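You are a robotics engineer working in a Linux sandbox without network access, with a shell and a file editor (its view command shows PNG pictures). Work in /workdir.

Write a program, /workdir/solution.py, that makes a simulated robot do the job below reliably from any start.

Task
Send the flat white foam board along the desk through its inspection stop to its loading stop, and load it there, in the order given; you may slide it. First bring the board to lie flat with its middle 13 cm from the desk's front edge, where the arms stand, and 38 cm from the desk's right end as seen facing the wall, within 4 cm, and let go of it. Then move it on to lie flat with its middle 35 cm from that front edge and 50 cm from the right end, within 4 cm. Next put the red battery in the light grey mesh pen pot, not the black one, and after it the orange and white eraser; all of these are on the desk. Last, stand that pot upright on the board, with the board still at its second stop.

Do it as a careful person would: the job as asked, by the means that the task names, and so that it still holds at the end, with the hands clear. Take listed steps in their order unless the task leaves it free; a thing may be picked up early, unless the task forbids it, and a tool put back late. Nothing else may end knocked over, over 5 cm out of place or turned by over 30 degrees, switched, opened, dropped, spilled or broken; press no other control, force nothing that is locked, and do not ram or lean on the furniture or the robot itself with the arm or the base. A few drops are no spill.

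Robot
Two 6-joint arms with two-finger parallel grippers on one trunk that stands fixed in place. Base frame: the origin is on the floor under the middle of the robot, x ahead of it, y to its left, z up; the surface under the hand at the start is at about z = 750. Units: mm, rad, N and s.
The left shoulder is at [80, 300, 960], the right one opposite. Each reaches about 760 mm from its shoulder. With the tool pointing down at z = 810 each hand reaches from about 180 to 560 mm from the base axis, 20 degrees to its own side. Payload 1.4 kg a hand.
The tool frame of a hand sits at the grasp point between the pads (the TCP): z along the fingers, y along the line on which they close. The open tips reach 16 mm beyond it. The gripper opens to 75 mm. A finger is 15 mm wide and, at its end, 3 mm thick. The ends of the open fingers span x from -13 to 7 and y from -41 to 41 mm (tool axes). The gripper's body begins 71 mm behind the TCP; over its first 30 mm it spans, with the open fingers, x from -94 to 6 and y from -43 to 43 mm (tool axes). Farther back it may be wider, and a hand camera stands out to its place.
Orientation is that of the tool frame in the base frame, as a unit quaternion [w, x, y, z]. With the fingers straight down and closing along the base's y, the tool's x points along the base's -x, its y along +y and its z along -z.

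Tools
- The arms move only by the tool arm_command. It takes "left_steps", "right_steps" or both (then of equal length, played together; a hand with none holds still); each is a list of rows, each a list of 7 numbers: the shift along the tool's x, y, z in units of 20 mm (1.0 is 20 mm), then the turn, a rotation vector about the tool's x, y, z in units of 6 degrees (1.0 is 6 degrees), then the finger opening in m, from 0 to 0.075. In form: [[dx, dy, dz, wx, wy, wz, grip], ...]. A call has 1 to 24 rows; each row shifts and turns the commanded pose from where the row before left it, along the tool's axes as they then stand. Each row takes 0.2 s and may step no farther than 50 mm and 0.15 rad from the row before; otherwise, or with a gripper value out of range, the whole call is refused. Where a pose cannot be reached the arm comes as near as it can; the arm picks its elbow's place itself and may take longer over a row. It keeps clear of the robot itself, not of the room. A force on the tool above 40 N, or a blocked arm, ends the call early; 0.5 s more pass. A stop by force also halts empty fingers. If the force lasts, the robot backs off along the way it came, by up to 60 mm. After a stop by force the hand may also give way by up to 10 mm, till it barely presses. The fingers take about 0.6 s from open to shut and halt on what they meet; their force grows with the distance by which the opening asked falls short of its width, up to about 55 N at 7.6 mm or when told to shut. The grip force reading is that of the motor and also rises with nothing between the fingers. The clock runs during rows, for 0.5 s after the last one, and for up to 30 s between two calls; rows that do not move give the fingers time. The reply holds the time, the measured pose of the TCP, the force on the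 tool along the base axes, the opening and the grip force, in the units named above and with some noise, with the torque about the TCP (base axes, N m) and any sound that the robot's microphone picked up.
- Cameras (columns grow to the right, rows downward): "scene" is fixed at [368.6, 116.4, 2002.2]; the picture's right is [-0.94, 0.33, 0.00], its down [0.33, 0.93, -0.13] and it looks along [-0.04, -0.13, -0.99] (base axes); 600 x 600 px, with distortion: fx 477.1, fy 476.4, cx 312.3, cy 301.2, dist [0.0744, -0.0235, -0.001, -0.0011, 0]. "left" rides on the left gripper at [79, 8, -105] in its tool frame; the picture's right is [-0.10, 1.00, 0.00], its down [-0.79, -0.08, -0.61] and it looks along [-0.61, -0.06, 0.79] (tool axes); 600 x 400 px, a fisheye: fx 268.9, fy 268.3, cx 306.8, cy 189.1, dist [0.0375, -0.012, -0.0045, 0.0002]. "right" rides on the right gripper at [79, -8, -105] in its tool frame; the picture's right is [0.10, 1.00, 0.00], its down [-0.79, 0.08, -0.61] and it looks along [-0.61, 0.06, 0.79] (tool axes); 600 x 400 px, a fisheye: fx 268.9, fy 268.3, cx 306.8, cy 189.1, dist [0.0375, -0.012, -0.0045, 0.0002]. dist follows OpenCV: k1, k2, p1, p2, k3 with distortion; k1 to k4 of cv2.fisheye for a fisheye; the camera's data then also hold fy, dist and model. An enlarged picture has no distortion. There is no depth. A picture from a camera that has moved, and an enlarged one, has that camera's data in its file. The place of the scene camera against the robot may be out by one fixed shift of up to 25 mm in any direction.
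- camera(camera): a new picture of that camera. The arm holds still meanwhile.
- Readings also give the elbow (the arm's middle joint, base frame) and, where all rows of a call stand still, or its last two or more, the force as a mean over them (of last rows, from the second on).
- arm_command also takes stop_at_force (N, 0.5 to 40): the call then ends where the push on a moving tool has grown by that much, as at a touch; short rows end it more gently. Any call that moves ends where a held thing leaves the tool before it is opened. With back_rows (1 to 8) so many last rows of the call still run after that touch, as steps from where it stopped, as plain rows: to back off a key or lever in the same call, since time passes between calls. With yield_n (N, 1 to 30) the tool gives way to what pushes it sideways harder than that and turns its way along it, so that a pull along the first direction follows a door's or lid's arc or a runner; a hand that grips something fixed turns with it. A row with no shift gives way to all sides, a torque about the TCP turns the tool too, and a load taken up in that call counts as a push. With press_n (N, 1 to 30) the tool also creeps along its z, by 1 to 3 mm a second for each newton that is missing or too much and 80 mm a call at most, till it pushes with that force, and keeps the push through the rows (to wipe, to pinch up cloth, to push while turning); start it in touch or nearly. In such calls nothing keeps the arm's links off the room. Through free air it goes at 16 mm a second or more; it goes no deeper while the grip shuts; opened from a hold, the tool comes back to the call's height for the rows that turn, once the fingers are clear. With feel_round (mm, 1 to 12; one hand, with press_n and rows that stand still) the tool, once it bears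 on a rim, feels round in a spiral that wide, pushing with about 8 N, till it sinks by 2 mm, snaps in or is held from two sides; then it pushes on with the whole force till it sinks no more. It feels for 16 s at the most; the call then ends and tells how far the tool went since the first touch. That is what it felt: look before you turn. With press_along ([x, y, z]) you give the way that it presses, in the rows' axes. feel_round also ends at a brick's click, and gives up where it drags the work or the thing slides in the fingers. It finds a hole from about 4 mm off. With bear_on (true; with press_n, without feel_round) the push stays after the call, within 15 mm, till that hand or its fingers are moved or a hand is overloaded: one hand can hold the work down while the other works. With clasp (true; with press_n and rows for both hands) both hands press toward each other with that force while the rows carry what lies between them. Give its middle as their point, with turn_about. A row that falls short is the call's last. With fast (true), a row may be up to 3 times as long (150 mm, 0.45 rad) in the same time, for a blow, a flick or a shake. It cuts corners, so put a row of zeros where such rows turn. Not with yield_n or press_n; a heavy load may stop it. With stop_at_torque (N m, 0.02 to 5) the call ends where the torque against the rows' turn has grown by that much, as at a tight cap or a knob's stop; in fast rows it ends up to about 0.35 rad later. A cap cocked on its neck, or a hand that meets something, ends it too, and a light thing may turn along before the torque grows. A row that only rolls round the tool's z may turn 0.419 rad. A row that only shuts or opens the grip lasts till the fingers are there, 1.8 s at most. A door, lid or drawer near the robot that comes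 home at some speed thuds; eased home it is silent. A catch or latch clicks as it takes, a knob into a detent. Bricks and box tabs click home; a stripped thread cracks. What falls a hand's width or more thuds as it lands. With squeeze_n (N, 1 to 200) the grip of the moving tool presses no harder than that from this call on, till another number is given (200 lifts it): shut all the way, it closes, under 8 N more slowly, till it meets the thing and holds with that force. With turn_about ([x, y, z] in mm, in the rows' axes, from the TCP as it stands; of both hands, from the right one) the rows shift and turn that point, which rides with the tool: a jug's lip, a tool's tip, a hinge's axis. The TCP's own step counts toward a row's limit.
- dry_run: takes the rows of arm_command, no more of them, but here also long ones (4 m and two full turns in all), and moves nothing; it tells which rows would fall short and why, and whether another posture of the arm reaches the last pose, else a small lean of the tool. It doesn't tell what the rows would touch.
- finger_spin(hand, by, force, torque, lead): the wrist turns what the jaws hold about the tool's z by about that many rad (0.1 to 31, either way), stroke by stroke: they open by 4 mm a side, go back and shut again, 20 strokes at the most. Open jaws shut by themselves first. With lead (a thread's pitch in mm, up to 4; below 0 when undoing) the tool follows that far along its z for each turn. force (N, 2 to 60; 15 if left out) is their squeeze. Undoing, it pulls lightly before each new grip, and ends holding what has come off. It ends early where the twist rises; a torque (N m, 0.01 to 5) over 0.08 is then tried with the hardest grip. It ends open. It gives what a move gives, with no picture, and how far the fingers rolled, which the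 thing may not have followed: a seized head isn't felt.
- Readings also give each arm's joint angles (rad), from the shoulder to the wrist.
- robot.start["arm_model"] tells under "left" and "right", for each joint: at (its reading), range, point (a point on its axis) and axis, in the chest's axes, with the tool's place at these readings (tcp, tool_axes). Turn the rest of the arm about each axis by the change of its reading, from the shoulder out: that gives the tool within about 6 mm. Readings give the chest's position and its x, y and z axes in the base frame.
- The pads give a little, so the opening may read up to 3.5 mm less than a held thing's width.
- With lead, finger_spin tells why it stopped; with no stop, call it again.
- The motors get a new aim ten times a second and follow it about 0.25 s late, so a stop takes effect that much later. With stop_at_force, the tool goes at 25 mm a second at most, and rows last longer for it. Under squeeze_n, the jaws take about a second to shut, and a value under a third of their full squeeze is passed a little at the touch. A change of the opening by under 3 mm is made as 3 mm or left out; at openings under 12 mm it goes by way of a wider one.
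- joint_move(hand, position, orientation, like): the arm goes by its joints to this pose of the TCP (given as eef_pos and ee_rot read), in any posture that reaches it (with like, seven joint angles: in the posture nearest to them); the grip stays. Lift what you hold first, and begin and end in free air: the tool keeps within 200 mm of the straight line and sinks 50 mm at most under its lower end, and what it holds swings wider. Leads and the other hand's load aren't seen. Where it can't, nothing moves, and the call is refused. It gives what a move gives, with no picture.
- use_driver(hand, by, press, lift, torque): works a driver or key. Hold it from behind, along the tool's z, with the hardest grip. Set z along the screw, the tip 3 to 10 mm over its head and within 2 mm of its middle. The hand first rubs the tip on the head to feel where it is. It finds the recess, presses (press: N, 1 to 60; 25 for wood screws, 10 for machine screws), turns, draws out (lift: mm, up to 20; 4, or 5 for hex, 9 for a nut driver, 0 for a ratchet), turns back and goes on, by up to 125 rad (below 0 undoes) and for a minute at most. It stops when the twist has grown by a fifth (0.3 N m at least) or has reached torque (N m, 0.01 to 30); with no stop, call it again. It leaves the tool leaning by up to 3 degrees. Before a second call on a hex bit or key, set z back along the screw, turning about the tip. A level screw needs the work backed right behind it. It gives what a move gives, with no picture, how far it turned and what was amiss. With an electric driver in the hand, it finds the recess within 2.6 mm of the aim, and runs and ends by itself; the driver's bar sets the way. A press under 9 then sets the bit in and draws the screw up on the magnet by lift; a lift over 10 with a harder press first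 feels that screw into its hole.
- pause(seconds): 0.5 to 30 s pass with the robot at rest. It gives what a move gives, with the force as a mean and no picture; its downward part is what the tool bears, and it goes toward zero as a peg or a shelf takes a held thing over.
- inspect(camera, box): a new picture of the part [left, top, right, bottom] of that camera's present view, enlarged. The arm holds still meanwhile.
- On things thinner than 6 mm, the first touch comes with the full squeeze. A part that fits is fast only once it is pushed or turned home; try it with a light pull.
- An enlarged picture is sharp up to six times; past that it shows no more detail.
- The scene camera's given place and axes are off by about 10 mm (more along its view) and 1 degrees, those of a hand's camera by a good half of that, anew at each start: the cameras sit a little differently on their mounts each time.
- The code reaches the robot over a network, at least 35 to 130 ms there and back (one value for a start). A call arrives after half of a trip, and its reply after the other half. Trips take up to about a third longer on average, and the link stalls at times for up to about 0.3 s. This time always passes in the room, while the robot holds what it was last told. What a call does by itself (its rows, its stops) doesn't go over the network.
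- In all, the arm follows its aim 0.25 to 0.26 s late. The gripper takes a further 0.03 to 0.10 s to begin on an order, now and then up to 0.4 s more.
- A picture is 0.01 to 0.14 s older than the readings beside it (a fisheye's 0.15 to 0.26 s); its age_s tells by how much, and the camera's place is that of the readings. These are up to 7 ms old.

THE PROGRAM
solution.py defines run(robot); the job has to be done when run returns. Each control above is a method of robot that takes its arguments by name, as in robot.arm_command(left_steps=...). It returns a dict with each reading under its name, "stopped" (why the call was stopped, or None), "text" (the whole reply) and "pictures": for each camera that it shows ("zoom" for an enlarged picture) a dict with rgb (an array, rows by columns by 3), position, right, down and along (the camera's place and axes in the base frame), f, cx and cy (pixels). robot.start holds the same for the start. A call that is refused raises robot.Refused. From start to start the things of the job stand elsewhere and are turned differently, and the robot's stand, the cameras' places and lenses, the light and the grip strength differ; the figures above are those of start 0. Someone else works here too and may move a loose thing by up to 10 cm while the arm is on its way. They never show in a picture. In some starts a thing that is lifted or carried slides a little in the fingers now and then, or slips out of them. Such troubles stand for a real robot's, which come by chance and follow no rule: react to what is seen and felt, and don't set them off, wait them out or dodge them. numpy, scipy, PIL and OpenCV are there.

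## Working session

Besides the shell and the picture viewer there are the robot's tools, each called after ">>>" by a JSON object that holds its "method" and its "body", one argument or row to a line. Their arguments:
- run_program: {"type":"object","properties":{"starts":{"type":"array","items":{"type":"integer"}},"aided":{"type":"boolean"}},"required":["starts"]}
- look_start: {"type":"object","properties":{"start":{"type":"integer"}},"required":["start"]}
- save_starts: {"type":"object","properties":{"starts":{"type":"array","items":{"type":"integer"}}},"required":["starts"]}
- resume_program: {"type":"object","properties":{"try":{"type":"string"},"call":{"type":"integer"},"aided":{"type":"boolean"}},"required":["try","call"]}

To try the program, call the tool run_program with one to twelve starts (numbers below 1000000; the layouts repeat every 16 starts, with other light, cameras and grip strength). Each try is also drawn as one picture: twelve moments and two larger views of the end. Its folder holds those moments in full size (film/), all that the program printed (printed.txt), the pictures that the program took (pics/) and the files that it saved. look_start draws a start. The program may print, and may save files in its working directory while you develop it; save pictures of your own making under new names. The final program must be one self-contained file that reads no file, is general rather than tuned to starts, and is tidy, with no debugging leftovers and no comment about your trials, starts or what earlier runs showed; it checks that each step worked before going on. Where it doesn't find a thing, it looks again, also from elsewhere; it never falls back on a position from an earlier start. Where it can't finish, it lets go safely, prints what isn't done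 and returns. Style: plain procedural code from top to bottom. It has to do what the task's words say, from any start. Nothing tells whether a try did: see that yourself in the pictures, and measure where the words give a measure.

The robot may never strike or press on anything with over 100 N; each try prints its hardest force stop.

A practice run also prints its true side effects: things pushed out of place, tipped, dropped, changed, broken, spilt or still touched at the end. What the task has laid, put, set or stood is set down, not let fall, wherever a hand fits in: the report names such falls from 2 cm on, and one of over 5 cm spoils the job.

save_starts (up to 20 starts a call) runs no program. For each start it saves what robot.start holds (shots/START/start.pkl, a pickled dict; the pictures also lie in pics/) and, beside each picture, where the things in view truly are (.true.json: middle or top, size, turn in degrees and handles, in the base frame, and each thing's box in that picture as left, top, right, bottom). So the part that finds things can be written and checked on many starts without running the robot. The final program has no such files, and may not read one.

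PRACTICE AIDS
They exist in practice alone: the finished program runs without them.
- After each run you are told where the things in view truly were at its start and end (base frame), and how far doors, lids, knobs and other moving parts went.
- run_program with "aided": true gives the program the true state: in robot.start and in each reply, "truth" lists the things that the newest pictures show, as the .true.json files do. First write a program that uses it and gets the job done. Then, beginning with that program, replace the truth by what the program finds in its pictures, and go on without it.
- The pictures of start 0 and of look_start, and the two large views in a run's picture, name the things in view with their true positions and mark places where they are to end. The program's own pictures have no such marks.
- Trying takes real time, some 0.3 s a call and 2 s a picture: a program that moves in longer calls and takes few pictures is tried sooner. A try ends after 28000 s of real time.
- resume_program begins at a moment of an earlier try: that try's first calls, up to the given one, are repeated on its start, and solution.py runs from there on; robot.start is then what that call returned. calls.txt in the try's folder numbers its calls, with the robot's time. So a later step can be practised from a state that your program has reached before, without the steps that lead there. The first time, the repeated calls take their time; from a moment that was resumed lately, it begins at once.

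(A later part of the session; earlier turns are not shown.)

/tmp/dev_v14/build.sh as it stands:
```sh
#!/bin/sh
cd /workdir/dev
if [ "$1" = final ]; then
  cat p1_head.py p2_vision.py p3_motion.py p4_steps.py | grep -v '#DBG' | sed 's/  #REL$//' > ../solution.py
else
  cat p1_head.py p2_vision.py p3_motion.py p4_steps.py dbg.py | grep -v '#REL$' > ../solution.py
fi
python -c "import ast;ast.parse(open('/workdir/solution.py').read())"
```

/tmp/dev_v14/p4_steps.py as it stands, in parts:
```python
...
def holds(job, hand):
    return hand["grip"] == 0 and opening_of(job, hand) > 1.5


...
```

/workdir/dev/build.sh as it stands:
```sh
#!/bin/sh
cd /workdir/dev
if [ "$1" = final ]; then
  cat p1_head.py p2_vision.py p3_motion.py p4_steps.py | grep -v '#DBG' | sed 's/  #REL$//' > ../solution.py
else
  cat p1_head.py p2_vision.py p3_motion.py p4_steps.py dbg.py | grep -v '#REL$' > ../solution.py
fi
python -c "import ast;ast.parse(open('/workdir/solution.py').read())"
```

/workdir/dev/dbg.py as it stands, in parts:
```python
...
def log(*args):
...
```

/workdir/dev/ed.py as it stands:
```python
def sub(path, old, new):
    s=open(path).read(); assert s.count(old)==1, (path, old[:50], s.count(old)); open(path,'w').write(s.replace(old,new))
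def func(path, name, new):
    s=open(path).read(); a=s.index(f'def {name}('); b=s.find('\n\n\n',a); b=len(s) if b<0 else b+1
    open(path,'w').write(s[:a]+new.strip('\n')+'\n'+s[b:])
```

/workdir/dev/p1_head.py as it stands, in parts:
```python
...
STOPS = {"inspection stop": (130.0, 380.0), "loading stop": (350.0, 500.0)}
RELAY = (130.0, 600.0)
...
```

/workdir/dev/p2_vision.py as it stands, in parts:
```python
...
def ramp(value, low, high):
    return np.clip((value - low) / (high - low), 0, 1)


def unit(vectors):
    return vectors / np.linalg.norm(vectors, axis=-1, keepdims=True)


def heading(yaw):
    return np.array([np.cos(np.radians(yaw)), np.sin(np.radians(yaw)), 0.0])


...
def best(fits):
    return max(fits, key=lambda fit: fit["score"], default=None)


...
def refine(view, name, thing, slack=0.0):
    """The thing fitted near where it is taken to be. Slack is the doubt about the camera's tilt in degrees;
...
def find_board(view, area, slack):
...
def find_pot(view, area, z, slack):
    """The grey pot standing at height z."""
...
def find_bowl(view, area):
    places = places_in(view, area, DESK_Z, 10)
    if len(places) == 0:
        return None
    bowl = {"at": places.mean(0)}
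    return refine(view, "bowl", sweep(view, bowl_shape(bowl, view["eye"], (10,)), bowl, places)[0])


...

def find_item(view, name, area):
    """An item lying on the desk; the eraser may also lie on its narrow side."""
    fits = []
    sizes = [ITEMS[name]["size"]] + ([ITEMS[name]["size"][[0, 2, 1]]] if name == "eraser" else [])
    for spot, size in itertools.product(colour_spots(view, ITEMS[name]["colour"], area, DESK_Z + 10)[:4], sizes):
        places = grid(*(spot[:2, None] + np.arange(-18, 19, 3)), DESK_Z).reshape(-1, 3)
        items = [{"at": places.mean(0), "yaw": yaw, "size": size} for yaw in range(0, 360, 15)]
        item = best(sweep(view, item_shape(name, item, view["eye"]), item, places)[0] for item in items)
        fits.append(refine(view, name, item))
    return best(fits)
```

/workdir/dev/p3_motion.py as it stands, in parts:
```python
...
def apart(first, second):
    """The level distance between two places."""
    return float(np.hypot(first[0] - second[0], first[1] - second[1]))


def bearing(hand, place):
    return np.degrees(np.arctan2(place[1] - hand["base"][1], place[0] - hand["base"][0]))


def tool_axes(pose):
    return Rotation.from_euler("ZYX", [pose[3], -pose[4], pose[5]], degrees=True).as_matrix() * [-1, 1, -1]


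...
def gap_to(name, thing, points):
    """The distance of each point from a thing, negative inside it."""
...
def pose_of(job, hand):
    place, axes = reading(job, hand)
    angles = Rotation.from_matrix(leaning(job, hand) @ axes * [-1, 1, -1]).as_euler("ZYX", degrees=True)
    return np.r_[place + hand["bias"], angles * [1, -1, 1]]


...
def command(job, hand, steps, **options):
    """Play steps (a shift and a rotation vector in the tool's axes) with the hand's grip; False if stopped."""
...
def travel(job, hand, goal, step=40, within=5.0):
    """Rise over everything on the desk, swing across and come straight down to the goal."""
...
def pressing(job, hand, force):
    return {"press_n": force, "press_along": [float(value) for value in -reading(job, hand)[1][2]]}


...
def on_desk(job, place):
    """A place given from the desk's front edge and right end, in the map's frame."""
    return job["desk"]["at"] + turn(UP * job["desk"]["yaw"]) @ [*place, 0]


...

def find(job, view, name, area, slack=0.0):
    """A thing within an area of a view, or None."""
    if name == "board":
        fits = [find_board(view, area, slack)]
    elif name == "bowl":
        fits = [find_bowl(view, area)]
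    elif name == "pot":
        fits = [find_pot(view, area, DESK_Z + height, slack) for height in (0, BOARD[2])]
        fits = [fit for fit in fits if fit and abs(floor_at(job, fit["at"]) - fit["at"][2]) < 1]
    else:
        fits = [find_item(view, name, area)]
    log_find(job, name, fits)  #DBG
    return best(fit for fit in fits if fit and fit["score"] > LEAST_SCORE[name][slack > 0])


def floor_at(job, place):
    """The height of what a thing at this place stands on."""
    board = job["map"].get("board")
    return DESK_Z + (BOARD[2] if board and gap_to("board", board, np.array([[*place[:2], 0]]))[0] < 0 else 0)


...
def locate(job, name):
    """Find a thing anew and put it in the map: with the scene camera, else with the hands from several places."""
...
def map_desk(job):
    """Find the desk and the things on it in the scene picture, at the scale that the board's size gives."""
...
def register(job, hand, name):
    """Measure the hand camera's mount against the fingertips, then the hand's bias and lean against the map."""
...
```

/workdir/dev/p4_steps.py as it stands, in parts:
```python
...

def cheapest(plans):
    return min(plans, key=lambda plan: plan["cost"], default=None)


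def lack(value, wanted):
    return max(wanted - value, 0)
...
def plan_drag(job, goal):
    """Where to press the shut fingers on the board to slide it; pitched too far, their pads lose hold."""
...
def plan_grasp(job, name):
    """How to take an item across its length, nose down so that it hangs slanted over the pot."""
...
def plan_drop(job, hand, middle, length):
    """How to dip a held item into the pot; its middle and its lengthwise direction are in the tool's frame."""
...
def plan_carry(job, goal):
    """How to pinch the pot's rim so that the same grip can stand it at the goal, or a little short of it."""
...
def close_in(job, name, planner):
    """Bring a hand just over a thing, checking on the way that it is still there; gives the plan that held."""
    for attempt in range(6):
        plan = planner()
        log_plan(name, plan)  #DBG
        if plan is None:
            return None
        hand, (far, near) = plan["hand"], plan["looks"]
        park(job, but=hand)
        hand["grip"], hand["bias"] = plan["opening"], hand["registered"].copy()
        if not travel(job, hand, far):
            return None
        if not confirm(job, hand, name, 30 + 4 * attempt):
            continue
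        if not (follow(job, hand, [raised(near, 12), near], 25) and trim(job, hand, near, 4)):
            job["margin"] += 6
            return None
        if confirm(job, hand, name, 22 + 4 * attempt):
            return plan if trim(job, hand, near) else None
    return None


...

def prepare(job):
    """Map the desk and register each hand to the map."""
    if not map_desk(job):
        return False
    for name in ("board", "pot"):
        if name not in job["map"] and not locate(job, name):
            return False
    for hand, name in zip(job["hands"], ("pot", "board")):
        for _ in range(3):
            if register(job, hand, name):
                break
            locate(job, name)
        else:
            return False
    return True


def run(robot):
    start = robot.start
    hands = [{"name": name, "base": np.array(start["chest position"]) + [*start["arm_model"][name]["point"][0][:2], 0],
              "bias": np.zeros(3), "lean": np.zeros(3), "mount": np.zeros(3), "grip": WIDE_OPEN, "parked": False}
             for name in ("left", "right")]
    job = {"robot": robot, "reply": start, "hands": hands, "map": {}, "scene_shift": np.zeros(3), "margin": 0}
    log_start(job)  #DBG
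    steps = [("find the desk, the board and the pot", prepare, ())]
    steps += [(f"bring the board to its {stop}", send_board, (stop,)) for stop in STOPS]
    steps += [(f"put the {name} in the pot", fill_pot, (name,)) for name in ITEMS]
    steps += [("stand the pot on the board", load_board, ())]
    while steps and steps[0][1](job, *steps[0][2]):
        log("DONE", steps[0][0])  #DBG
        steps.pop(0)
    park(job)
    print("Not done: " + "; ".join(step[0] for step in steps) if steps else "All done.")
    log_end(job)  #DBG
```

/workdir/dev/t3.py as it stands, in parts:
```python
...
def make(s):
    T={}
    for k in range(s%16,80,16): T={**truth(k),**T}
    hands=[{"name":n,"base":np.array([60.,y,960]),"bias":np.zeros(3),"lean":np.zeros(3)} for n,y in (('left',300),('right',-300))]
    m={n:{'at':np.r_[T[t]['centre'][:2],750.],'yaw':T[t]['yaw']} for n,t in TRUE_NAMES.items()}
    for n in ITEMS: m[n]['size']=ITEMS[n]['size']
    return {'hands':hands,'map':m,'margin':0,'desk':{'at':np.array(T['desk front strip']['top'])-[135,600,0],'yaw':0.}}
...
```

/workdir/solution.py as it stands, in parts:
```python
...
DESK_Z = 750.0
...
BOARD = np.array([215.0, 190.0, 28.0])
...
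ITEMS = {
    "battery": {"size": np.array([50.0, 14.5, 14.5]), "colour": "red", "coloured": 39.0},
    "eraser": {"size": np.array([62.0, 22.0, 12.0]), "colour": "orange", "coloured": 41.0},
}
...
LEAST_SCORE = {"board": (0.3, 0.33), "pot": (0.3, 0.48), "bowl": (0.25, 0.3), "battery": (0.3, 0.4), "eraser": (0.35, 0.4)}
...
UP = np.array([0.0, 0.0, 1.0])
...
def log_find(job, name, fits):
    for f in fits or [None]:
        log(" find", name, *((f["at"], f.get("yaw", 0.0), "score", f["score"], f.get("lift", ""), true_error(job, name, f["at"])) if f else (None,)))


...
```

View /tmp/m.png

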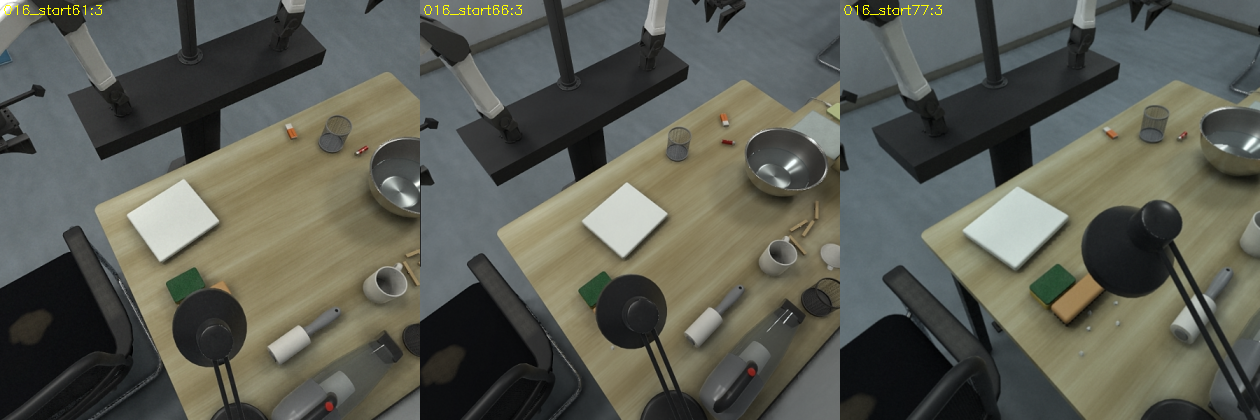

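```bash
cd /workdir/dev; python - <<'EOF'
from ed import *
func('p3_motion.py','park','''
def rest_pose(hand, eye):
    """A pose swung out to the side, in which the arm hides little of what lies ahead from the scene camera."""
    options = []
    for swing, radius in ((80, 300), (110, 400), (140, 400)):
        azimuth = swing * np.sign(hand["base"][1])
        arm = hand["base"] + np.outer((0.3, 0.6, 1, 1.2, 1), radius * heading(azimuth)) + np.outer((240, 210, 170, 100, 0), UP)
        shadow = eye + (arm - eye) * (DESK_Z - eye[2]) / (arm[:, 2:] - eye[2])
        hidden = ramp(shadow[:, 0], 170, 330) @ ramp(-np.abs(shadow[:, 1]), -700, -550)
        options.append({"cost": hidden + swing / 100, "pose": np.r_[arm[-1], azimuth, 10, 0]})
    return cheapest(options)["pose"]


def park(job, but=None):
    """Swing the hands clear of the desk and of the scene camera's view."""
    for hand in job["hands"]:
        if hand is not but and not hand["parked"]:
            travel(job, hand, hand["rest"], within=20)
            hand["parked"] = True
''')
sub('p4_steps.py','''def cheapest(plans):
    return min(plans, key=lambda plan: plan["cost"], default=None)


''','')
sub('p3_motion.py','''def bearing(''','''def cheapest(options):
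    return min(options, key=lambda option: option["cost"], default=None)


def bearing(''')
sub('p4_steps.py','''    job = {"robot"''','''    for hand in hands:
        hand["rest"] = rest_pose(hand, np.array(start["pictures"]["scene"]["position"]))
    job = {"robot"''')
sub('p2_vision.py','''def find_item(view, name, area):
    """An item lying on the desk; the eraser may also lie on its narrow side."""''','''def find_items(view, name, area):
    """What may be this item lying on the desk; the eraser may also lie on its narrow side."""''')
sub('p2_vision.py','''        fits.append(refine(view, name, item))
    return best(fits)''','''        fits.append(refine(view, name, item))
    return fits''')
func('p3_motion.py','find','''
def find(job, view, name, area, slack=0.0):
    """A thing within an area of a view, or None. What shows in front of the steel bowl is a reflection."""
    if name == "board":
        fits = [find_board(view, area, slack)]
    elif name == "bowl":
        fits = [find_bowl(view, area)]
    elif name == "pot":
        fits = [find_pot(view, area, DESK_Z + height, slack) for height in (0, BOARD[2])]
        fits = [fit for fit in fits if fit and abs(floor_at(job, fit["at"]) - fit["at"][2]) < 1]
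    else:
        fits = find_items(view, name, area)
    log_find(job, name, [best(f for f in fits if f)])  #DBG
    fits = [fit for fit in fits if fit and fit["score"] > LEAST_SCORE[name][slack > 0]]
    if name != "bowl" and "bowl" in job["map"]:
        sights = [fit["at"] + np.arange(0, 400, 10)[:, None] * unit(view["eye"] - fit["at"]) for fit in fits]
        fits = [fit for fit, sight in zip(fits, sights) if gap_to("bowl", job["map"]["bowl"], sight + UP * 5).min() > -8]
    return best(fits)
''')
sub('p3_motion.py','What shows in front of the steel bowl is a reflection.','What seems to lie in or behind the steel bowl is a reflection.')
func('p4_steps.py','prepare','''
def prepare(job):
    """Map the desk, register each hand to the map, and look for what the scene camera has not shown."""
    if not map_desk(job):
        return False
    landmarks = [name for name in ("board", "pot", "bowl") if name in job["map"]]
    for hand in job["hands"]:
        landmarks.sort(key=lambda name: apart(hand["base"], job["map"][name]["at"]))
        if not any(register(job, hand, name) for name in landmarks * 2):
            return False
    return all(name in job["map"] or locate(job, name) for name in ("bowl", "board", "pot", *ITEMS))
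''')
sub('p4_steps.py','"find the desk, the board and the pot"','"find the desk and the things on it"')
EOF
./build.sh; python - <<'EOF'
import pickle
exec(open('../solution.py').read())
for s in range(80):
    d=pickle.load(open(f'../shots/{s}/start.pkl','rb')); e=np.array(d['pictures']['scene']['position'])
    r=[rest_pose({'base':np.array([60.,y,960])},e)[3] for y in (300,-300)]
    if r!=[80,-80]: print(s,e,r)
print(d['arm_model']['right']['range'][0])
EOF
```

```text
43 [-278.4 1035.7 1702.4] [np.float64(140.0), np.float64(-80.0)]
[-2.58309, 3.01942]
```

>>> {"method": "save_starts", "body": {
  "starts": [80,81,82,83,84,85,86,87,88,89,90,91,92,93,94,95,96,97,98,99]
}}

```text
shots/80: start.pkl, pics/000_scene.true.json, pics/000_right.true.json, pics/000_left.true.json
shots/81: start.pkl, pics/000_scene.true.json, pics/000_right.true.json, pics/000_left.true.json
shots/82: start.pkl, pics/000_scene.true.json, pics/000_right.true.json, pics/000_left.true.json
shots/83: start.pkl, pics/000_scene.true.json, pics/000_right.true.json, pics/000_left.true.json
shots/84: start.pkl, pics/000_scene.true.json, pics/000_right.true.json, pics/000_left.true.json
shots/85: start.pkl, pics/000_scene.true.json, pics/000_right.true.json, pics/000_left.true.json
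shots/86: start.pkl, pics/000_scene.true.json, pics/000_right.true.json, pics/000_left.true.json
shots/87: start.pkl, pics/000_scene.true.json, pics/000_right.true.json, pics/000_left.true.json
shots/88: start.pkl, pics/000_scene.true.json, pics/000_right.true.json, pics/000_left.true.json
shots/89: start.pkl, pics/000_scene.true.json, pics/000_right.true.json, pics/000_left.true.json
shots/90: start.pkl, pics/000_scene.true.json, pics/000_right.true.json, pics/000_left.true.json
shots/91: start.pkl, pics/000_scene.true.json, pics/000_right.true.json, pics/000_left.true.json
shots/92: start.pkl, pics/000_scene.true.json, pics/000_right.true.json, pics/000_left.true.json
shots/93: start.pkl, pics/000_scene.true.json, pics/000_right.true.json, pics/000_left.true.json
shots/94: start.pkl, pics/000_scene.true.json, pics/000_right.true.json, pics/000_left.true.json
shots/95: start.pkl, pics/000_scene.true.json, pics/000_right.true.json, pics/000_left.true.json
shots/96: start.pkl, pics/000_scene.true.json, pics/000_right.true.json, pics/000_left.true.json
shots/97: start.pkl, pics/000_scene.true.json, pics/000_right.true.json, pics/000_left.true.json
shots/98: start.pkl, pics/000_scene.true.json, pics/000_right.true.json, pics/000_left.true.json
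shots/99: start.pkl, pics/000_scene.true.json, pics/000_right.true.json, pics/000_left.true.json
```

```bash
cd /workdir/dev; python - <<'EOF'
from ed import *
sub('p4_steps.py','''    return all(name in job["map"] or locate(job, name) for name in ("bowl", "board", "pot", *ITEMS))
''','''    for name in ("bowl", "board", "pot", *ITEMS):
        if name not in job["map"]:
            locate(job, name)
    return "board" in job["map"] and "pot" in job["map"]
''')
sub('p4_steps.py','''        park(job, but=hand)
        hand["grip"], hand["bias"]''','''        park(job, but=hand)
        if attempt == 3 and not holds(job, hand):
            register(job, hand, name)
        hand["grip"], hand["bias"]''')
import pickle,numpy as np
for s in range(80,100):
    e=pickle.load(open(f'../shots/{s}/start.pkl','rb'))['pictures']['scene']['position']
    if e[2]<1900 or e[0]<150: print(s,e)
EOF
./build.sh
```

```text
(no output)
```

>>> {"method": "run_program", "body": {
  "starts": [43,66,80,81,82,83,84,85],
  "aided": true
}}

```text
start 43: the program ran to its end; ended at 239 s after 131 calls; force stops 0; side effects: none; picture: runs/018_start43/film.png
truly, at the start (base frame, mm): foam lid middle [312.0, -250.0, 764.0], turned -84.0 degrees; desk front strip top [365.0, 75.0, 750.0], turned -90.0 degrees; wide desk top top [670.0, 30.0, 750.0], turned -90.0 degrees; aa battery middle [449.0, 384.0, 757.0], turned -165.0 degrees; pen pot top [316.0, 142.0, 754.0], turned -118.0 degrees; eraser middle [498.0, 285.0, 756.0], turned 84.0 degrees; pen pot middle [316.0, 142.0, 799.0], turned -118.0 degrees; sponge middle [600.0, -380.0, 766.0]; water bowl middle [660.0, 340.0, 812.0], turned -90.0 degrees; upholstery brush middle [667.0, -355.0, 770.0],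 turned -90.0 degrees
truly, at the end (base frame, mm): foam lid middle [589.0, -31.0, 764.0], turned -84.0 degrees; desk front strip top [365.0, 75.0, 750.0], turned -90.0 degrees; wide desk top top [670.0, 30.0, 750.0], turned -90.0 degrees; aa battery middle [584.0, -35.0, 789.0], turned 120.0 degrees; pen pot top [601.0, -26.0, 782.0], turned -164.0 degrees; eraser middle [612.0, -26.0, 793.0], turned 89.0 degrees; pen pot middle [601.0, -26.0, 827.0], turned -164.0 degrees
truly, parts that move: peg leg turns from 0 (shut) to 11 (open) degrees: -0 at the start, -0 to -0 on the way, -0 at the end; middle drawer unit drawer slides from 0 (shut) to 455 (open) mm: 0 at the start, 0 to 0 on the way, 0 at the end; peg leg turns from 0 (shut) to 11 (open) degrees: -0 at the start, -0 to -0 on the way, -0 at the end; peg leg turns from 0 (shut) to 11 (open) degrees: -0 at the start, -0 to -0 on the way, -0 at the end
All done.
t 238.4 calls 131

start 66: the program ran to its end; ended at 244 s after 144 calls; force stops 0; side effects: none; picture: runs/018_start66/film.png
truly, at the start (base frame, mm): foam lid middle [513.0, -171.0, 764.0], turned 98.0 degrees; desk front strip top [415.0, 75.0, 750.0], turned -90.0 degrees; wide desk top top [720.0, 30.0, 750.0], turned -90.0 degrees; aa battery middle [494.0, 345.0, 757.0], turned -142.0 degrees; pen pot top [406.0, 160.0, 754.0], turned 6.0 degrees; eraser middle [403.0, 419.0, 756.0], turned -33.0 degrees; pen pot middle [406.0, 160.0, 799.0], turned 6.0 degrees; sponge middle [650.0, -380.0, 766.0]; water bowl middle [710.0, 340.0, 812.0], turned -90.0 degrees; upholstery brush middle [717.0, -355.0, 770.0], turned -90.0 degrees; paper scrap middle [800.0, -440.0, 754.0], turned 60.0 degrees
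truly, at the end (base frame, mm): foam lid middle [628.0, -33.0, 764.0], turned 99.0 degrees; desk front strip top [415.0, 75.0, 750.0], turned -90.0 degrees; wide desk top top [720.0, 30.0, 750.0], turned -90.0 degrees; aa battery middle [652.0, -25.0, 789.0], turned 118.0 degrees; pen pot top [636.0, -32.0, 782.0], turned -21.0 degrees; eraser middle [635.0, -35.0, 788.0], turned -61.0 degrees; pen pot middle [636.0, -32.0, 827.0], turned -21.0 degrees
truly, parts that move: peg leg turns from 0 (shut) to 11 (open) degrees: -0 at the start, -0 to -0 on the way, -0 at the end; peg leg turns from 0 (shut) to 11 (open) degrees: -0 at the start, -0 to -0 on the way, -0 at the end; peg leg turns from 0 (shut) to 11 (open) degrees: -0 at the start, -0 to -0 on the way, -0 at the end; peg leg turns from 0 (shut) to 11 (open) degrees: -0 at the start, -0 to -0 on the way, -0 at the end
All done.
t 243.2 calls 144

start 80: the program ran to its end; ended at 218 s after 134 calls; force stops 0; side effects: none; picture: runs/018_start80/film.png
truly, at the start (base frame, mm): foam lid middle [368.0, -383.0, 764.0], turned -20.0 degrees; desk front strip top [365.0, -25.0, 750.0], turned -90.0 degrees; wide desk top top [670.0, -70.0, 750.0], turned -90.0 degrees; aa battery middle [422.0, 242.0, 757.0], turned 75.0 degrees; pen pot top [374.0, 30.0, 754.0], turned -116.0 degrees; eraser middle [298.0, 252.0, 756.0], turned -163.0 degrees; pen pot middle [374.0, 30.0, 799.0], turned -116.0 degrees; water bowl middle [660.0, 240.0, 812.0], turned -90.0 degrees; sponge middle [600.0, -480.0, 766.0]; upholstery brush middle [667.0, -455.0, 770.0], turned -90.0 degrees; white dry wipe middle [640.0, 564.0, 752.0], its own corners [[535.0, 639.0, 751.0], [537.0, 639.0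, 752.0], [736.0, 649.0, 751.0], [732.0, 650.0, 751.0]], 52% lying open
truly, at the end (base frame, mm): foam lid middle [579.0, -129.0, 764.0], turned -20.0 degrees; desk front strip top [365.0, -25.0, 750.0], turned -90.0 degrees; wide desk top top [670.0, -70.0, 750.0], turned -90.0 degrees; aa battery middle [583.0, -126.0, 789.0], turned 94.0 degrees; pen pot top [586.0, -126.0, 782.0], turned -161.0 degrees; eraser middle [587.0, -134.0, 807.0], turned -179.0 degrees; pen pot middle [586.0, -126.0, 827.0], turned -161.0 degrees
truly, parts that move: peg leg turns from 0 (shut) to 11 (open) degrees: -0 at the start, -0 to -0 on the way, -0 at the end; peg leg turns from 0 (shut) to 11 (open) degrees: -0 at the start, -0 to -0 on the way, -0 at the end; peg leg turns from 0 (shut) to 11 (open) degrees: -0 at the start, -0 to -0 on the way, -0 at the end; peg leg turns from 0 (shut) to 11 (open) degrees: -0 at the start, -0 to -0 on the way, -0 at the end; peg leg turns from 0 (shut) to 11 (open) degrees: -0 at the start, -0 to -0 on the way, -0 at the end
All done.
t 218.1 calls 134

start 81: the program ran to its end; ended at 243 s after 139 calls; force stops 0; side effects: none; picture: runs/018_start81/film.png
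truly, at the start (base frame, mm): foam lid middle [391.0, -486.0, 764.0], turned -112.0 degrees; desk front strip top [415.0, -25.0, 750.0], turned -90.0 degrees; wide desk top top [720.0, -70.0, 750.0], turned -90.0 degrees; aa battery middle [391.0, 154.0, 757.0], turned 6.0 degrees; pen pot top [370.0, 55.0, 754.0], turned 47.0 degrees; eraser middle [292.0, 175.0, 756.0], turned 80.0 degrees; pen pot middle [370.0, 55.0, 799.0], turned 47.0 degrees; water bowl middle [710.0, 240.0, 812.0], turned -90.0 degrees; white dry wipe middle [690.0, 564.0, 752.0], its own corners [[585.0, 639.0, 751.0], [587.0, 639.0, 752.0], [786.0, 649.0, 751.0], [782.0, 650.0, 751.0]], 52% lying open; sponge middle [650.0, -480.0, 766.0]
truly, at the end (base frame, mm): foam lid middle [629.0, -120.0, 764.0], turned -113.0 degrees; desk front strip top [415.0, -25.0, 750.0], turned -90.0 degrees; wide desk top top [720.0, -70.0, 750.0], turned -90.0 degrees; aa battery middle [649.0, -141.0, 807.0], turned 152.0 degrees; pen pot top [641.0, -117.0, 782.0], turned 15.0 degrees; eraser middle [643.0, -110.0, 813.0], turned -6.0 degrees; pen pot middle [641.0, -117.0, 827.0], turned 15.0 degrees
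truly, parts that move: peg leg turns from 0 (shut) to 11 (open) degrees: -0 at the start, -0 to -0 on the way, -0 at the end; peg leg turns from 0 (shut) to 11 (open) degrees: -0 at the start, -0 to -0 on the way, -0 at the end; peg leg turns from 0 (shut) to 11 (open) degrees: -0 at the start, -0 to -0 on the way, -0 at the end
All done.
t 242.4 calls 139

start 82: the program ran to its end; ended at 245 s after 139 calls; force stops 0; side effects: none; picture: runs/018_start82/film.png
truly, at the start (base frame, mm): foam lid middle [513.0, -171.0, 764.0], turned 98.0 degrees; desk front strip top [415.0, 75.0, 750.0], turned -90.0 degrees; wide desk top top [720.0, 30.0, 750.0], turned -90.0 degrees; aa battery middle [494.0, 345.0, 757.0], turned -142.0 degrees; pen pot top [406.0, 160.0, 754.0], turned 6.0 degrees; eraser middle [403.0, 419.0, 756.0], turned -33.0 degrees; pen pot middle [406.0, 160.0, 799.0], turned 6.0 degrees; sponge middle [650.0, -380.0, 766.0]; water bowl middle [710.0, 340.0, 812.0], turned -90.0 degrees; upholstery brush middle [717.0, -355.0, 770.0], turned -90.0 degrees
truly, at the end (base frame, mm): foam lid middle [631.0, -37.0, 764.0], turned 98.0 degrees; desk front strip top [415.0, 75.0, 750.0], turned -90.0 degrees; wide desk top top [720.0, 30.0, 750.0], turned -90.0 degrees; aa battery middle [625.0, -45.0, 789.0], turned -79.0 degrees; pen pot top [638.0, -39.0, 782.0], turned -37.0 degrees; eraser middle [644.0, -38.0, 788.0], turned -79.0 degrees; pen pot middle [638.0, -39.0, 827.0], turned -37.0 degrees
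truly, parts that move: peg leg turns from 0 (shut) to 11 (open) degrees: -0 at the start, -0 to -0 on the way, -0 at the end; peg leg turns from 0 (shut) to 11 (open) degrees: -0 at the start, -0 to -0 on the way, -0 at the end; peg leg turns from 0 (shut) to 11 (open) degrees: -0 at the start, -0 to -0 on the way, -0 at the end; peg leg turns from 0 (shut) to 11 (open) degrees: -0 at the start, -0 to -0 on the way, -0 at the end; peg leg turns from 0 (shut) to 11 (open) degrees: -0 at the start, -0 to -0 on the way, -0 at the end
All done.
t 244.2 calls 139

start 83: the program ran to its end; ended at 221 s after 134 calls; force stops 0; side effects: none; picture: runs/018_start83/film.png
truly, at the start (base frame, mm): foam lid middle [505.0, -252.0, 764.0], turned -167.0 degrees; desk front strip top [415.0, 25.0, 750.0], turned -90.0 degrees; wide desk top top [720.0, -20.0, 750.0], turned -90.0 degrees; aa battery middle [331.0, 401.0, 757.0], turned 30.0 degrees; pen pot top [417.0, 151.0, 754.0], turned 51.0 degrees; eraser middle [340.0, 250.0, 756.0], turned -168.0 degrees; pen pot middle [417.0, 151.0, 799.0], turned 51.0 degrees; sponge middle [650.0, -430.0, 766.0]; water bowl middle [710.0, 290.0, 812.0], turned -90.0 degrees; upholstery brush middle [717.0, -405.0, 770.0], turned -90.0 degrees; paper scrap middle [751.0, -410.0, 753.0], turned 110.0 degrees; paper scrap middle [775.0, -350.0, 753.0], turned -90.0 degrees; paper scrap middle [775.0, -440.0, 753.0], turned 10.0 degrees; paper scrap middle [810.0, -385.0, 754.0], turned -40.0 degrees; white dry wipe middle [690.0, 614.0, 752.0], its own corners [[585.0, 689.0, 751.0], [587.0, 689.0, 752.0], [786.0, 699.0, 751.0], [782.0, 700.0, 751.0]], 52% lying open
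truly, at the end (base frame, mm): foam lid middle [628.0, -79.0, 764.0], turned -167.0 degrees; desk front strip top [415.0, 25.0, 750.0], turned -90.0 degrees; wide desk top top [720.0, -20.0, 750.0], turned -90.0 degrees; aa battery middle [641.0, -110.0, 807.0], turned 157.0 degrees; pen pot top [637.0, -84.0, 782.0], turned 4.0 degrees; eraser middle [620.0, -66.0, 813.0], turned 164.0 degrees; pen pot middle [637.0, -84.0, 827.0], turned 4.0 degrees
truly, parts that move: peg leg turns from 0 (shut) to 11 (open) degrees: -0 at the start, -0 to -0 on the way, -0 at the end; peg leg turns from 0 (shut) to 11 (open) degrees: -0 at the start, -0 to -0 on the way, -0 at the end; peg leg turns from 0 (shut) to 11 (open) degrees: -0 at the start, -0 to -0 on the way, -0 at the end
All done.
t 221.1 calls 134

start 84: the program ran to its end; ended at 234 s after 127 calls; force stops 0; side effects: none; picture: runs/018_start84/film.png
truly, at the start (base frame, mm): foam lid middle [434.0, -406.0, 764.0], turned 6.0 degrees; desk front strip top [415.0, 25.0, 750.0], turned -90.0 degrees; wide desk top top [720.0, -20.0, 750.0], turned -90.0 degrees; aa battery middle [324.0, 275.0, 757.0], turned 76.0 degrees; pen pot top [487.0, 164.0, 754.0], turned -125.0 degrees; eraser middle [550.0, 292.0, 756.0], turned 75.0 degrees; pen pot middle [487.0, 164.0, 799.0], turned -125.0 degrees; sponge middle [650.0, -430.0, 766.0]; water bowl middle [710.0, 290.0, 812.0], turned -90.0 degrees; upholstery brush middle [717.0, -405.0, 770.0], turned -90.0 degrees; paper scrap middle [751.0, -410.0, 753.0], turned 110.0 degrees; paper scrap middle [775.0, -350.0, 753.0], turned -90.0 degrees; paper scrap middle [775.0, -440.0, 753.0], turned 10.0 degrees; white dry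 wipe middle [690.0, 614.0, 752.0], its own corners [[585.0, 689.0, 751.0], [587.0, 689.0, 752.0], [786.0, 699.0, 751.0], [782.0, 700.0, 751.0]], 52% lying open
truly, at the end (base frame, mm): foam lid middle [632.0, -79.0, 764.0], turned 6.0 degrees; desk front strip top [415.0, 25.0, 750.0], turned -90.0 degrees; wide desk top top [720.0, -20.0, 750.0], turned -90.0 degrees; aa battery middle [643.0, -90.0, 789.0], turned 145.0 degrees; pen pot top [653.0, -76.0, 782.0], turned -137.0 degrees; eraser middle [653.0, -74.0, 788.0], turned -35.0 degrees; pen pot middle [653.0, -76.0, 827.0], turned -137.0 degrees
truly, parts that move: peg leg turns from 0 (shut) to 11 (open) degrees: -0 at the start, -0 to -0 on the way, -0 at the end; peg leg turns from 0 (shut) to 11 (open) degrees: -0 at the start, -0 to -0 on the way, -0 at the end; peg leg turns from 0 (shut) to 11 (open) degrees: -0 at the start, -0 to -0 on the way, -0 at the end; peg leg turns from 0 (shut) to 11 (open) degrees: -0 at the start, -0 to -0 on the way, -0 at the end; peg leg turns from 0 (shut) to 11 (open) degrees: -0 at the start, -0 to -0 on the way, -0 at the end
All done.
t 233.3 calls 127

start 85: the program ran to its end; ended at 214 s after 122 calls; force stops 0; side effects: none; picture: runs/018_start85/film.png
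truly, at the start (base frame, mm): foam lid middle [361.0, -302.0, 764.0], turned -177.0 degrees; desk front strip top [415.0, 25.0, 750.0], turned -90.0 degrees; wide desk top top [720.0, -20.0, 750.0], turned -90.0 degrees; aa battery middle [388.0, 353.0, 757.0], turned 60.0 degrees; pen pot top [491.0, 188.0, 754.0], turned -33.0 degrees; eraser middle [368.0, 152.0, 756.0], turned 178.0 degrees; pen pot middle [491.0, 188.0, 799.0], turned -33.0 degrees; sponge middle [650.0, -430.0, 766.0]; water bowl middle [710.0, 290.0, 812.0], turned -90.0 degrees; upholstery brush middle [717.0, -405.0, 770.0], turned -90.0 degrees; white dry wipe middle [690.0, 614.0, 752.0], its own corners [[585.0, 689.0, 751.0], [587.0, 689.0, 752.0], [786.0, 699.0, 751.0], [782.0, 700.0, 751.0]], 52% lying open
truly, at the end (base frame, mm): foam lid middle [633.0, -82.0, 764.0], turned -176.0 degrees; desk front strip top [415.0, 25.0, 750.0], turned -90.0 degrees; wide desk top top [720.0, -20.0, 750.0], turned -90.0 degrees; aa battery middle [629.0, -82.0, 789.0], turned -70.0 degrees; pen pot top [641.0, -78.0, 782.0], turned -69.0 degrees; eraser middle [650.0, -76.0, 793.0], turned 111.0 degrees; pen pot middle [641.0, -78.0, 827.0], turned -69.0 degrees
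truly, parts that move: peg leg turns from 0 (shut) to 11 (open) degrees: -0 at the start, -0 to -0 on the way, -0 at the end; peg leg turns from 0 (shut) to 11 (open) degrees: -0 at the start, -0 to -0 on the way, -0 at the end; peg leg turns from 0 (shut) to 11 (open) degrees: -0 at the start, -0 to -0 on the way, -0 at the end; peg leg turns from 0 (shut) to 11 (open) degrees: -0 at the start, -0 to -0 on the way, -0 at the end
All done.
t 213.7 calls 122
```

```bash
cd /workdir/dev; cat > an.py <<'EOF'
# anomalies per run
import sys,re,glob,numpy as np
for run in sum((sorted(glob.glob('../runs/'+p)) for p in sys.argv[1:]),[]):
    L=open(run+'/log.txt').read().splitlines(); ev=[]; pos={}; stop1=None; plans=0; tilt=0; F=0; phase=0; touches=[]; corner=None; potz=[]
    for l in L:
        m=re.search(r'^ *\S+ desk .*\[(\S+), (\S+), 750.0\]$',l)
        if m: corner=np.array([float(m[1])-135,float(m[2])-600])
        m=re.search(r'TRUE \d+ (.*?) (\[.*?\]) -> (\[.*?\]) tilt (\S+)',l)
        if m:
            a,b=np.array(eval(m[2])),np.array(eval(m[3])); pos[m[1]]=b
            if m[1]=='water bowl' or (m[1]=='pen pot' and phase<5) or (m[1]=='foam lid' and phase>=3) or (m[1]=='eraser' and phase<4) or (m[1]=='aa battery' and phase<3): ev.append(f"nudge:{m[1][-4:]}{np.linalg.norm(b-a):.0f}")
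            if m[1]=='pen pot' and m[4]!='None': tilt=max(tilt,float(m[4]))
        if 'DONE' in l:
            phase+=1
            if phase==2 and corner is not None and 'foam lid' in pos: stop1=np.hypot(*(pos['foam lid'][:2]-corner-[130,380]))
        if re.search(r'MOVED|blocked|NOTE|plan \w+ None|stopped',l): ev.append(re.sub(r'\s+',' ',re.sub(r' F \[.*stopped',' stopped',l.strip())).replace('.0','')[:75])
        if ' plan ' in l: plans+=1
        m=re.search(r' F \[(.*?)\]',l)
        if m: F=max(F,abs(float(m[1].split()[2])))
        m=re.search(r'(board|item|pot) touch (\S+)|sink (\S+)',l)
        if m: touches.append((m[1] or 's')[0]+str(round(float(m[2] or m[3]))))
    print(run[8:],'done',phase,'plans',plans,'stop1',stop1 and round(stop1),'tilt',round(tilt),'Fz',round(F),' '.join(touches),ev or '')
EOF
python an.py '018*' '016*' '015*' | cut -c1-330
```

```text
018_start43 done 6 plans 7 stop1 14 tilt 3 Fz 7 b-2 b-3 i2 s1 i5 s1 s1 p-6 ['nudge: pot706', 'nudge: pot706']
018_start66 done 6 plans 8 stop1 4 tilt 2 Fz 8 b-5 b-3 i-2 s0 i1 s4 s5 p-1 ['41.9 MOVED foam lid [513, -171, 764] [462, -140, 764]']
018_start80 done 6 plans 7 stop1 9 tilt 5 Fz 7 b-1 b-3 i2 s0 i-1 s1 s5 p-1 
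018_start81 done 6 plans 8 stop1 12 tilt 4 Fz 10 b-1 b-1 b-3 i4 s0 i2 s0 s2 p-2 ['36.2 MOVED foam lid [391, -486, 764] [406, -489, 764]', '38 MOVED foam lid [418, -491, 764] [470, -501, 764]']
018_start82 done 6 plans 8 stop1 12 tilt 2 Fz 7 b1 b-2 i5 s-1 i3 s1 s0 p-2 ['105.7 MOVED aa battery [494, 345, 757] [560, 300, 757]']
018_start83 done 6 plans 7 stop1 6 tilt 3 Fz 6 b1 b-3 i5 s1 i4 s-1 s1 p-4 
018_start84 done 6 plans 7 stop1 15 tilt 9 Fz 8 b-1 b-2 i-2 s0 i0 s-1 s1 p11 
018_start85 done 6 plans 7 stop1 6 tilt 3 Fz 7 b0 b-2 i8 s3 i2 s4 s-1 p14 
016_start33 done 6 plans 7 stop1 8 tilt 3 Fz 9 b-2 b-2 i5 s4 i3 s0 s2 p-2 
016_start43 done 4 plans 12 stop1 38 tilt 0 Fz 7 b-4 b-3 b-3 i0 s0 ['189.9 plan eraser None', '189.9 plan eraser None', '189.9 plan eraser None', '189.9 plan eraser None', '189.9 plan eraser None', '189.9 plan eraser None', '189.9 plan eraser None']
016_start52 done 6 plans 7 stop1 14 tilt 4 Fz 9 b-1 b-3 i-1 s1 i0 s-1 s4 p-3 
016_start61 done 6 plans 9 stop1 15 tilt 5 Fz 7 b-2 b-2 i1 s2 i3 s2 s0 s4 p6 ['102.4 MOVED aa battery [525, 344, 757] [513, 285, 757]', '206.8 mv 124 l 40 [559. 136.7 885.7 -22.3 50.9 0.9] stopped in row 23 (left']
016_start66 done 1 plans 1 stop1 None tilt 0 Fz 4  ['39.9 MOVED foam lid [513, -171, 764] [578, -176, 764]']
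016_start77 done 6 plans 7 stop1 11 tilt 3 Fz 7 b-2 b-2 i7 s0 i2 s0 s1 p3 
016_start8 done 6 plans 9 stop1 15 tilt 4 Fz 8 b0 b-1 b-1 i4 s4 i2 s1 s6 p0 ['128.2 MOVED aa battery [523, 445, 757] [600, 400, 757]']
015_start10 done 6 plans 7 stop1 9 tilt 2 Fz 7 b-1 b0 i-1 s3 i0 s3 s0 p-1 
015_start11 done 6 plans 7 stop1 7 tilt 3 Fz 9 b-6 b-5 i0 s0 i4 s0 s0 p-6 
015_start12 done 6 plans 7 stop1 6 tilt 3 Fz 8 b-2 b-5 i3 s0 i3 s-1 s1 p2 
015_start14 done 6 plans 10 stop1 14 tilt 5 Fz 8 b0 b2 i1 s4 i10 i10 s0 s4 p-1 ['174.1 plan pot None']
015_start15 done 6 plans 8 stop1 8 tilt 4 Fz 8 b-1 b-5 i0 s3 i3 s5 s0 p-4 ['140.1 MOVED eraser [265, 273, 756] [317, 264, 756]']
015_start8 done 2 plans 32 stop1 19 tilt 0 Fz 6 b7 b6 
015_start9 done 6 plans 7 stop1 12 tilt 3 Fz 9 b-1 b-2 i2 s0 i6 s0 s-1 p-6 
```

```bash
cd /workdir/dev; grep -B14 -A16 "mv 124" ../runs/016_start61/log.txt | grep -vE "TRUE [0-9]+ (aa|eraser)|PIC" | sed 's/  */ /g' | cut -c1-230; grep "TRUE.*pen pot" ../runs/018_start43/log.txt | head -3; for s in 84 85; do grep -B12 -A6 "pot touch" ../runs/018_start$s/log.txt | grep -vE "TRUE [0-9]+ (aa|eraser)|PIC" | sed 's/  */ /g' | cut -c1-130; done
```

```text
 198.6 sink 0.05
 199.7 mv 121 l 1 [444.2 279.4 834.5 2.5 48.3 0.2] F [-0.7 1.5 1.8] o 6.00 
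 199.7 TRUE 122 pen pot [445.0, 279.0, 801.0] -> [433.0, 281.0, 801.0] tilt 3
 200.7 mv 122 l 2 [434.9 280.6 834.8 1.7 45.8 1.2] F [ 1.1 1.1 -5.4] o 6.00 
 200.7 TRUE 123 pen pot [433.0, 281.0, 801.0] -> [442.0, 279.0, 816.0] tilt 2
 201.4 mv 123 l 1 [442.6 279.3 850.5 2.4 47.8 0.2] F [-0.1 0.9 -5.3] o 6.00 
 201.4 TRUE 124 pen pot [442.0, 279.0, 816.0] -> [563.0, 135.0, 799.0] tilt 0
 206.8 mv 124 l 40 [559. 136.7 885.7 -22.3 50.9 0.9] F [-0.7 0.8 0.9] o 0.00 stopped in row 23 (left hand): the held thing left the tool; the commanded pose is now the measured one
 207.8 mv 125 l 1 [558.9 136.6 885.6 -22.3 50.9 0.9] F [ 0.6 -0.3 0.4] o 46.40 
 209.3 mv 126 l 5 [557.5 137. 934.9 -22.4 50. 1. ] F [ 0.6 1. -2.6] o 46.40 
 214.7 mv 127 l 25 [138.6 601.4 949.4 75.9 11.8 -0.5] F [ 1.8 0.3 -0.8] o 46.40 
 215.4 mv 128 l 25 [115. 596.5 950.7 80.2 10. -0.8] F [2.4 5.1 1. ] o 46.40 
 215.4 find board [634.8 -10.6 750. ] 97.73 score 0.83 0.00 err [12.1 7.9] true [634.0, -37.0, 764.0] y-82.0 t0
 215.4 find pot [563.7 167.4 750. ] 0.00 score 0.68 0.00 err [ 9.6 13. ] true [563.0, 135.0, 799.0] y64.0 t0
 215.4 board off 16.59 gap 78.49
 215.4 plan pot {'hand': 'left', 'opening': np.int64(46), 'pose': array([553.1, 131.9, 834.7, -14.7, 48. , 0. ]), 'put': array([595.3, -29.6, 862.7, -43.4, 48. , 0. ]), 'place': array([621.6, -3.5, 778. ]), 'cost': np.float64(49.3
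 220.9 mv 131 l 20 [479.7 185.4 923.3 -14. 48.3 -0.7] F [ 2.4 -0.8 2.3] o 46.40 
 221.7 mv 132 l 1 [481.8 188.8 908. -15. 48. 0.2] F [-0.1 -0.5 1.8] o 46.40 
 221.7 find pot [557.1 178.7 750. ] 0.00 score 0.79 11.52 err [ 2.9 24.2] true [563.0, 135.0, 799.0] y64.0 t0
 221.7 same [557.1 178.7 750. ] score 0.79
 221.7 confirm pot offset [-6.6 11.3 11.6] off 13.07
  88.3    TRUE 42 pen pot [316.0, 142.0, 799.0] -> [1020.0, 90.0, 799.0] tilt 0
  90.3    TRUE 43 pen pot [1020.0, 90.0, 799.0] -> [316.0, 142.0, 799.0] tilt 0
 213.0    TRUE 118 pen pot [315.0, 137.0, 799.0] -> [309.0, 127.0, 801.0] tilt 3
 217.9 TRUE 119 pen pot [608.0, -3.0, 839.0] -> [639.0, -77.0, 838.0] tilt 8
 220.2 mv 119 r 32 [673.5 -82.3 874. 20. 48. 2.8] F [ 7.4 3.4 -2.7] o 4.60 
 220.2 TRUE 120 pen pot [639.0, -77.0, 838.0] -> [638.0, -81.0, 838.0] tilt 8
 221.0 mv 120 r 1 [672.9 -85.5 874.7 22.2 47.3 0.7] F [-0.3 0.2 -4.6] o 4.40 
 221.0 TRUE 121 pen pot [638.0, -81.0, 838.0] -> [644.0, -80.0, 840.0] tilt 9
 222.8 mv 121 r 6 [677.5 -84.3 875.4 22.6 48.8 0.2] F [ 1.2 1.5 -1.1] o 4.40 ['press_n'] 
 222.8 pot touch 11.40
 222.8 TRUE 122 pen pot [644.0, -80.0, 840.0] -> [653.0, -76.0, 827.0] tilt 0
 224.0 mv 122 r 1 [681.5 -83. 878.3 22.7 50.2 0. ] F [ 1.7 0.8 -0.2] o 46.00 
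 225.7 mv 123 r 5 [681.5 -83.6 932.5 22.7 50. 0.1] F [-2.4 -1.1 -2.6] o 46.00 
 231.1 mv 124 r 32 [ 291.6 -621.1 952.6 -53.7 20.5 1.3] F [ 5.2 -7. 2.9] o 46.00 
 198.5 TRUE 114 pen pot [599.0, 12.0, 844.0] -> [629.0, -77.0, 844.0] tilt 2
 200.9 mv 114 r 33 [610.7 -56.4 877.2 33.4 48.3 2.6] F [10.3 3.4 -2.1] o 7.10 
 200.9 TRUE 115 pen pot [629.0, -77.0, 844.0] -> [631.0, -83.0, 844.0] tilt 1
 201.7 mv 115 r 1 [613.1 -62.3 876.2 34.1 48. 0.9] F [ 0.3 -0.3 -4.4] o 7.10 
 201.7 TRUE 116 pen pot [631.0, -83.0, 844.0] -> [635.0, -81.0, 845.0] tilt 2
 203.5 mv 116 r 6 [617. -60.9 875.8 34.3 49.3 0.4] F [-5.7 -0.9 -0.2] o 7.10 ['press_n'] 
 203.5 pot touch 14.00
 203.5 TRUE 117 pen pot [635.0, -81.0, 845.0] -> [641.0, -78.0, 827.0] tilt 0
 204.7 mv 117 r 1 [619.9 -59.8 877.9 34.6 50.3 0. ] F [ 1.4 -0.1 -0.5] o 46.20 
 206.3 mv 118 r 5 [620.8 -59.9 930. 35.2 50.1 -0.4] F [ 3.3 1.6 -1.5] o 46.20 
 211.7 mv 119 r 31 [ 271.6 -610.7 951.9 -53.6 20.1 1.3] F [ 0.9 -2.9 -0.4] o 46.20 
```

```bash
cd /workdir/dev; python - <<'EOF'
from ed import *
func('p3_motion.py','touch_down','''
def touch_down(job, hand, z):
    """Sink until the tool bears lightly on what is under it; gives its height over the expected z."""
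    for attempt in range(4):
        before = pose_of(job, hand)[2]
        if not command(job, hand, np.zeros((11, 6)), **pressing(job, hand, 3)):
            break
        after = pose_of(job, hand)[2]
        if after < z - 20 or (attempt and after > before - 2):
            break
    return pose_of(job, hand)[2] - z
''')
EOF
./build.sh; cat > t7.py <<'EOF'
exec(open('t3.py').read().split("if __name__")[0])
rng=np.random.default_rng(0); bad={}; tot={}
def free(job,n,at):
    r={'pot':39,'battery':25,'eraser':31,'board':110}[n]
    rel=at-job['desk']['at']
    if rel[0]<(r if n!='board' else 75) or rel[1]<r: return False
    return all(gap_to(k,t,np.array([[at[0],at[1],0]]))[0]>(r+5 if k!='bowl' else r-10) for k,t in job['map'].items() if k!=n)
for s in range(16):
  for n in sys.argv[1].split(','):
    for k in range(int(sys.argv[2])):
        job=make(s); g=on_desk(job,STOPS['loading stop'])
        if n!='board': job['map']['board']['at']=g
        if n=='eraser': del job['map']['battery']
        t=job['map'][n]
        for _ in range(100):
            at=t['at']+rng.uniform(50,100)*heading(rng.uniform(0,360))
            if free(job,n,at): break
        t['at']=at; t['yaw']+=rng.uniform(-25,25); why=None
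        if n=='board': why=None if plan_drag(job,on_desk(job,STOPS['inspection stop'])) else 'drag'
        else:
            for m in ([n] if n!='pot' else ITEMS):
                p=plan_grasp(job,m)
                if not p: why='grasp '+m; break
                it=job['map'].pop(m); ax=tool_axes(p['pose'])
                if not plan_drop(job,p['hand'],(it['at']+UP*6-p['pose'][:3])@ax*[1,0,1],unit(heading(it['yaw'])@ax*[1,0,1])): why='drop'; break
            if n=='pot' and not why and not plan_carry(job,g+UP*28):
                r=on_desk(job,RELAY); why=None if plan_carry(job,r) else 'carry'
                if not why:
                    job['map']['pot']['at']=r; why=None if plan_carry(job,g+UP*28) else 'carry2'; tot['relay']=tot.get('relay',0)+1
        tot[n]=tot.get(n,0)+1
        if why:
            M=make(s)['map']; bad[n]=bad.get(n,0)+1; q=M[why.split()[1]] if n=='pot' and ' ' in why else t
            print(s,n,why,at[:2],'bowl',round(apart(q['at'],M['bowl']['at'])),'pot',round(apart(q['at'],at if n=='pot' else M['pot']['at'])),'base',round(min(apart(q['at'],h['base']) for h in job['hands'])),flush=True)
print(bad,tot)
EOF
export OMP_NUM_THREADS=1; time python t7.py board,battery,eraser,pot 8
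```

```text
4 eraser grasp eraser [575. 209.] bowl 158 pot 98 base 523
4 eraser grasp eraser [550. 209.] bowl 179 pot 77 base 498
9 pot grasp eraser [369. 219.] bowl 353 pot 62 base 268
11 battery grasp battery [540. 423.] bowl 146 pot 359 base 495
14 battery grasp battery [572. 171.] bowl 154 pot 90 base 528
{'eraser': 2, 'pot': 1, 'battery': 2} {'board': 128, 'battery': 128, 'eraser': 128, 'pot': 128, 'relay': 1}
real	1m24.072s
user	1m23.903s
sys	0m0.096s
```

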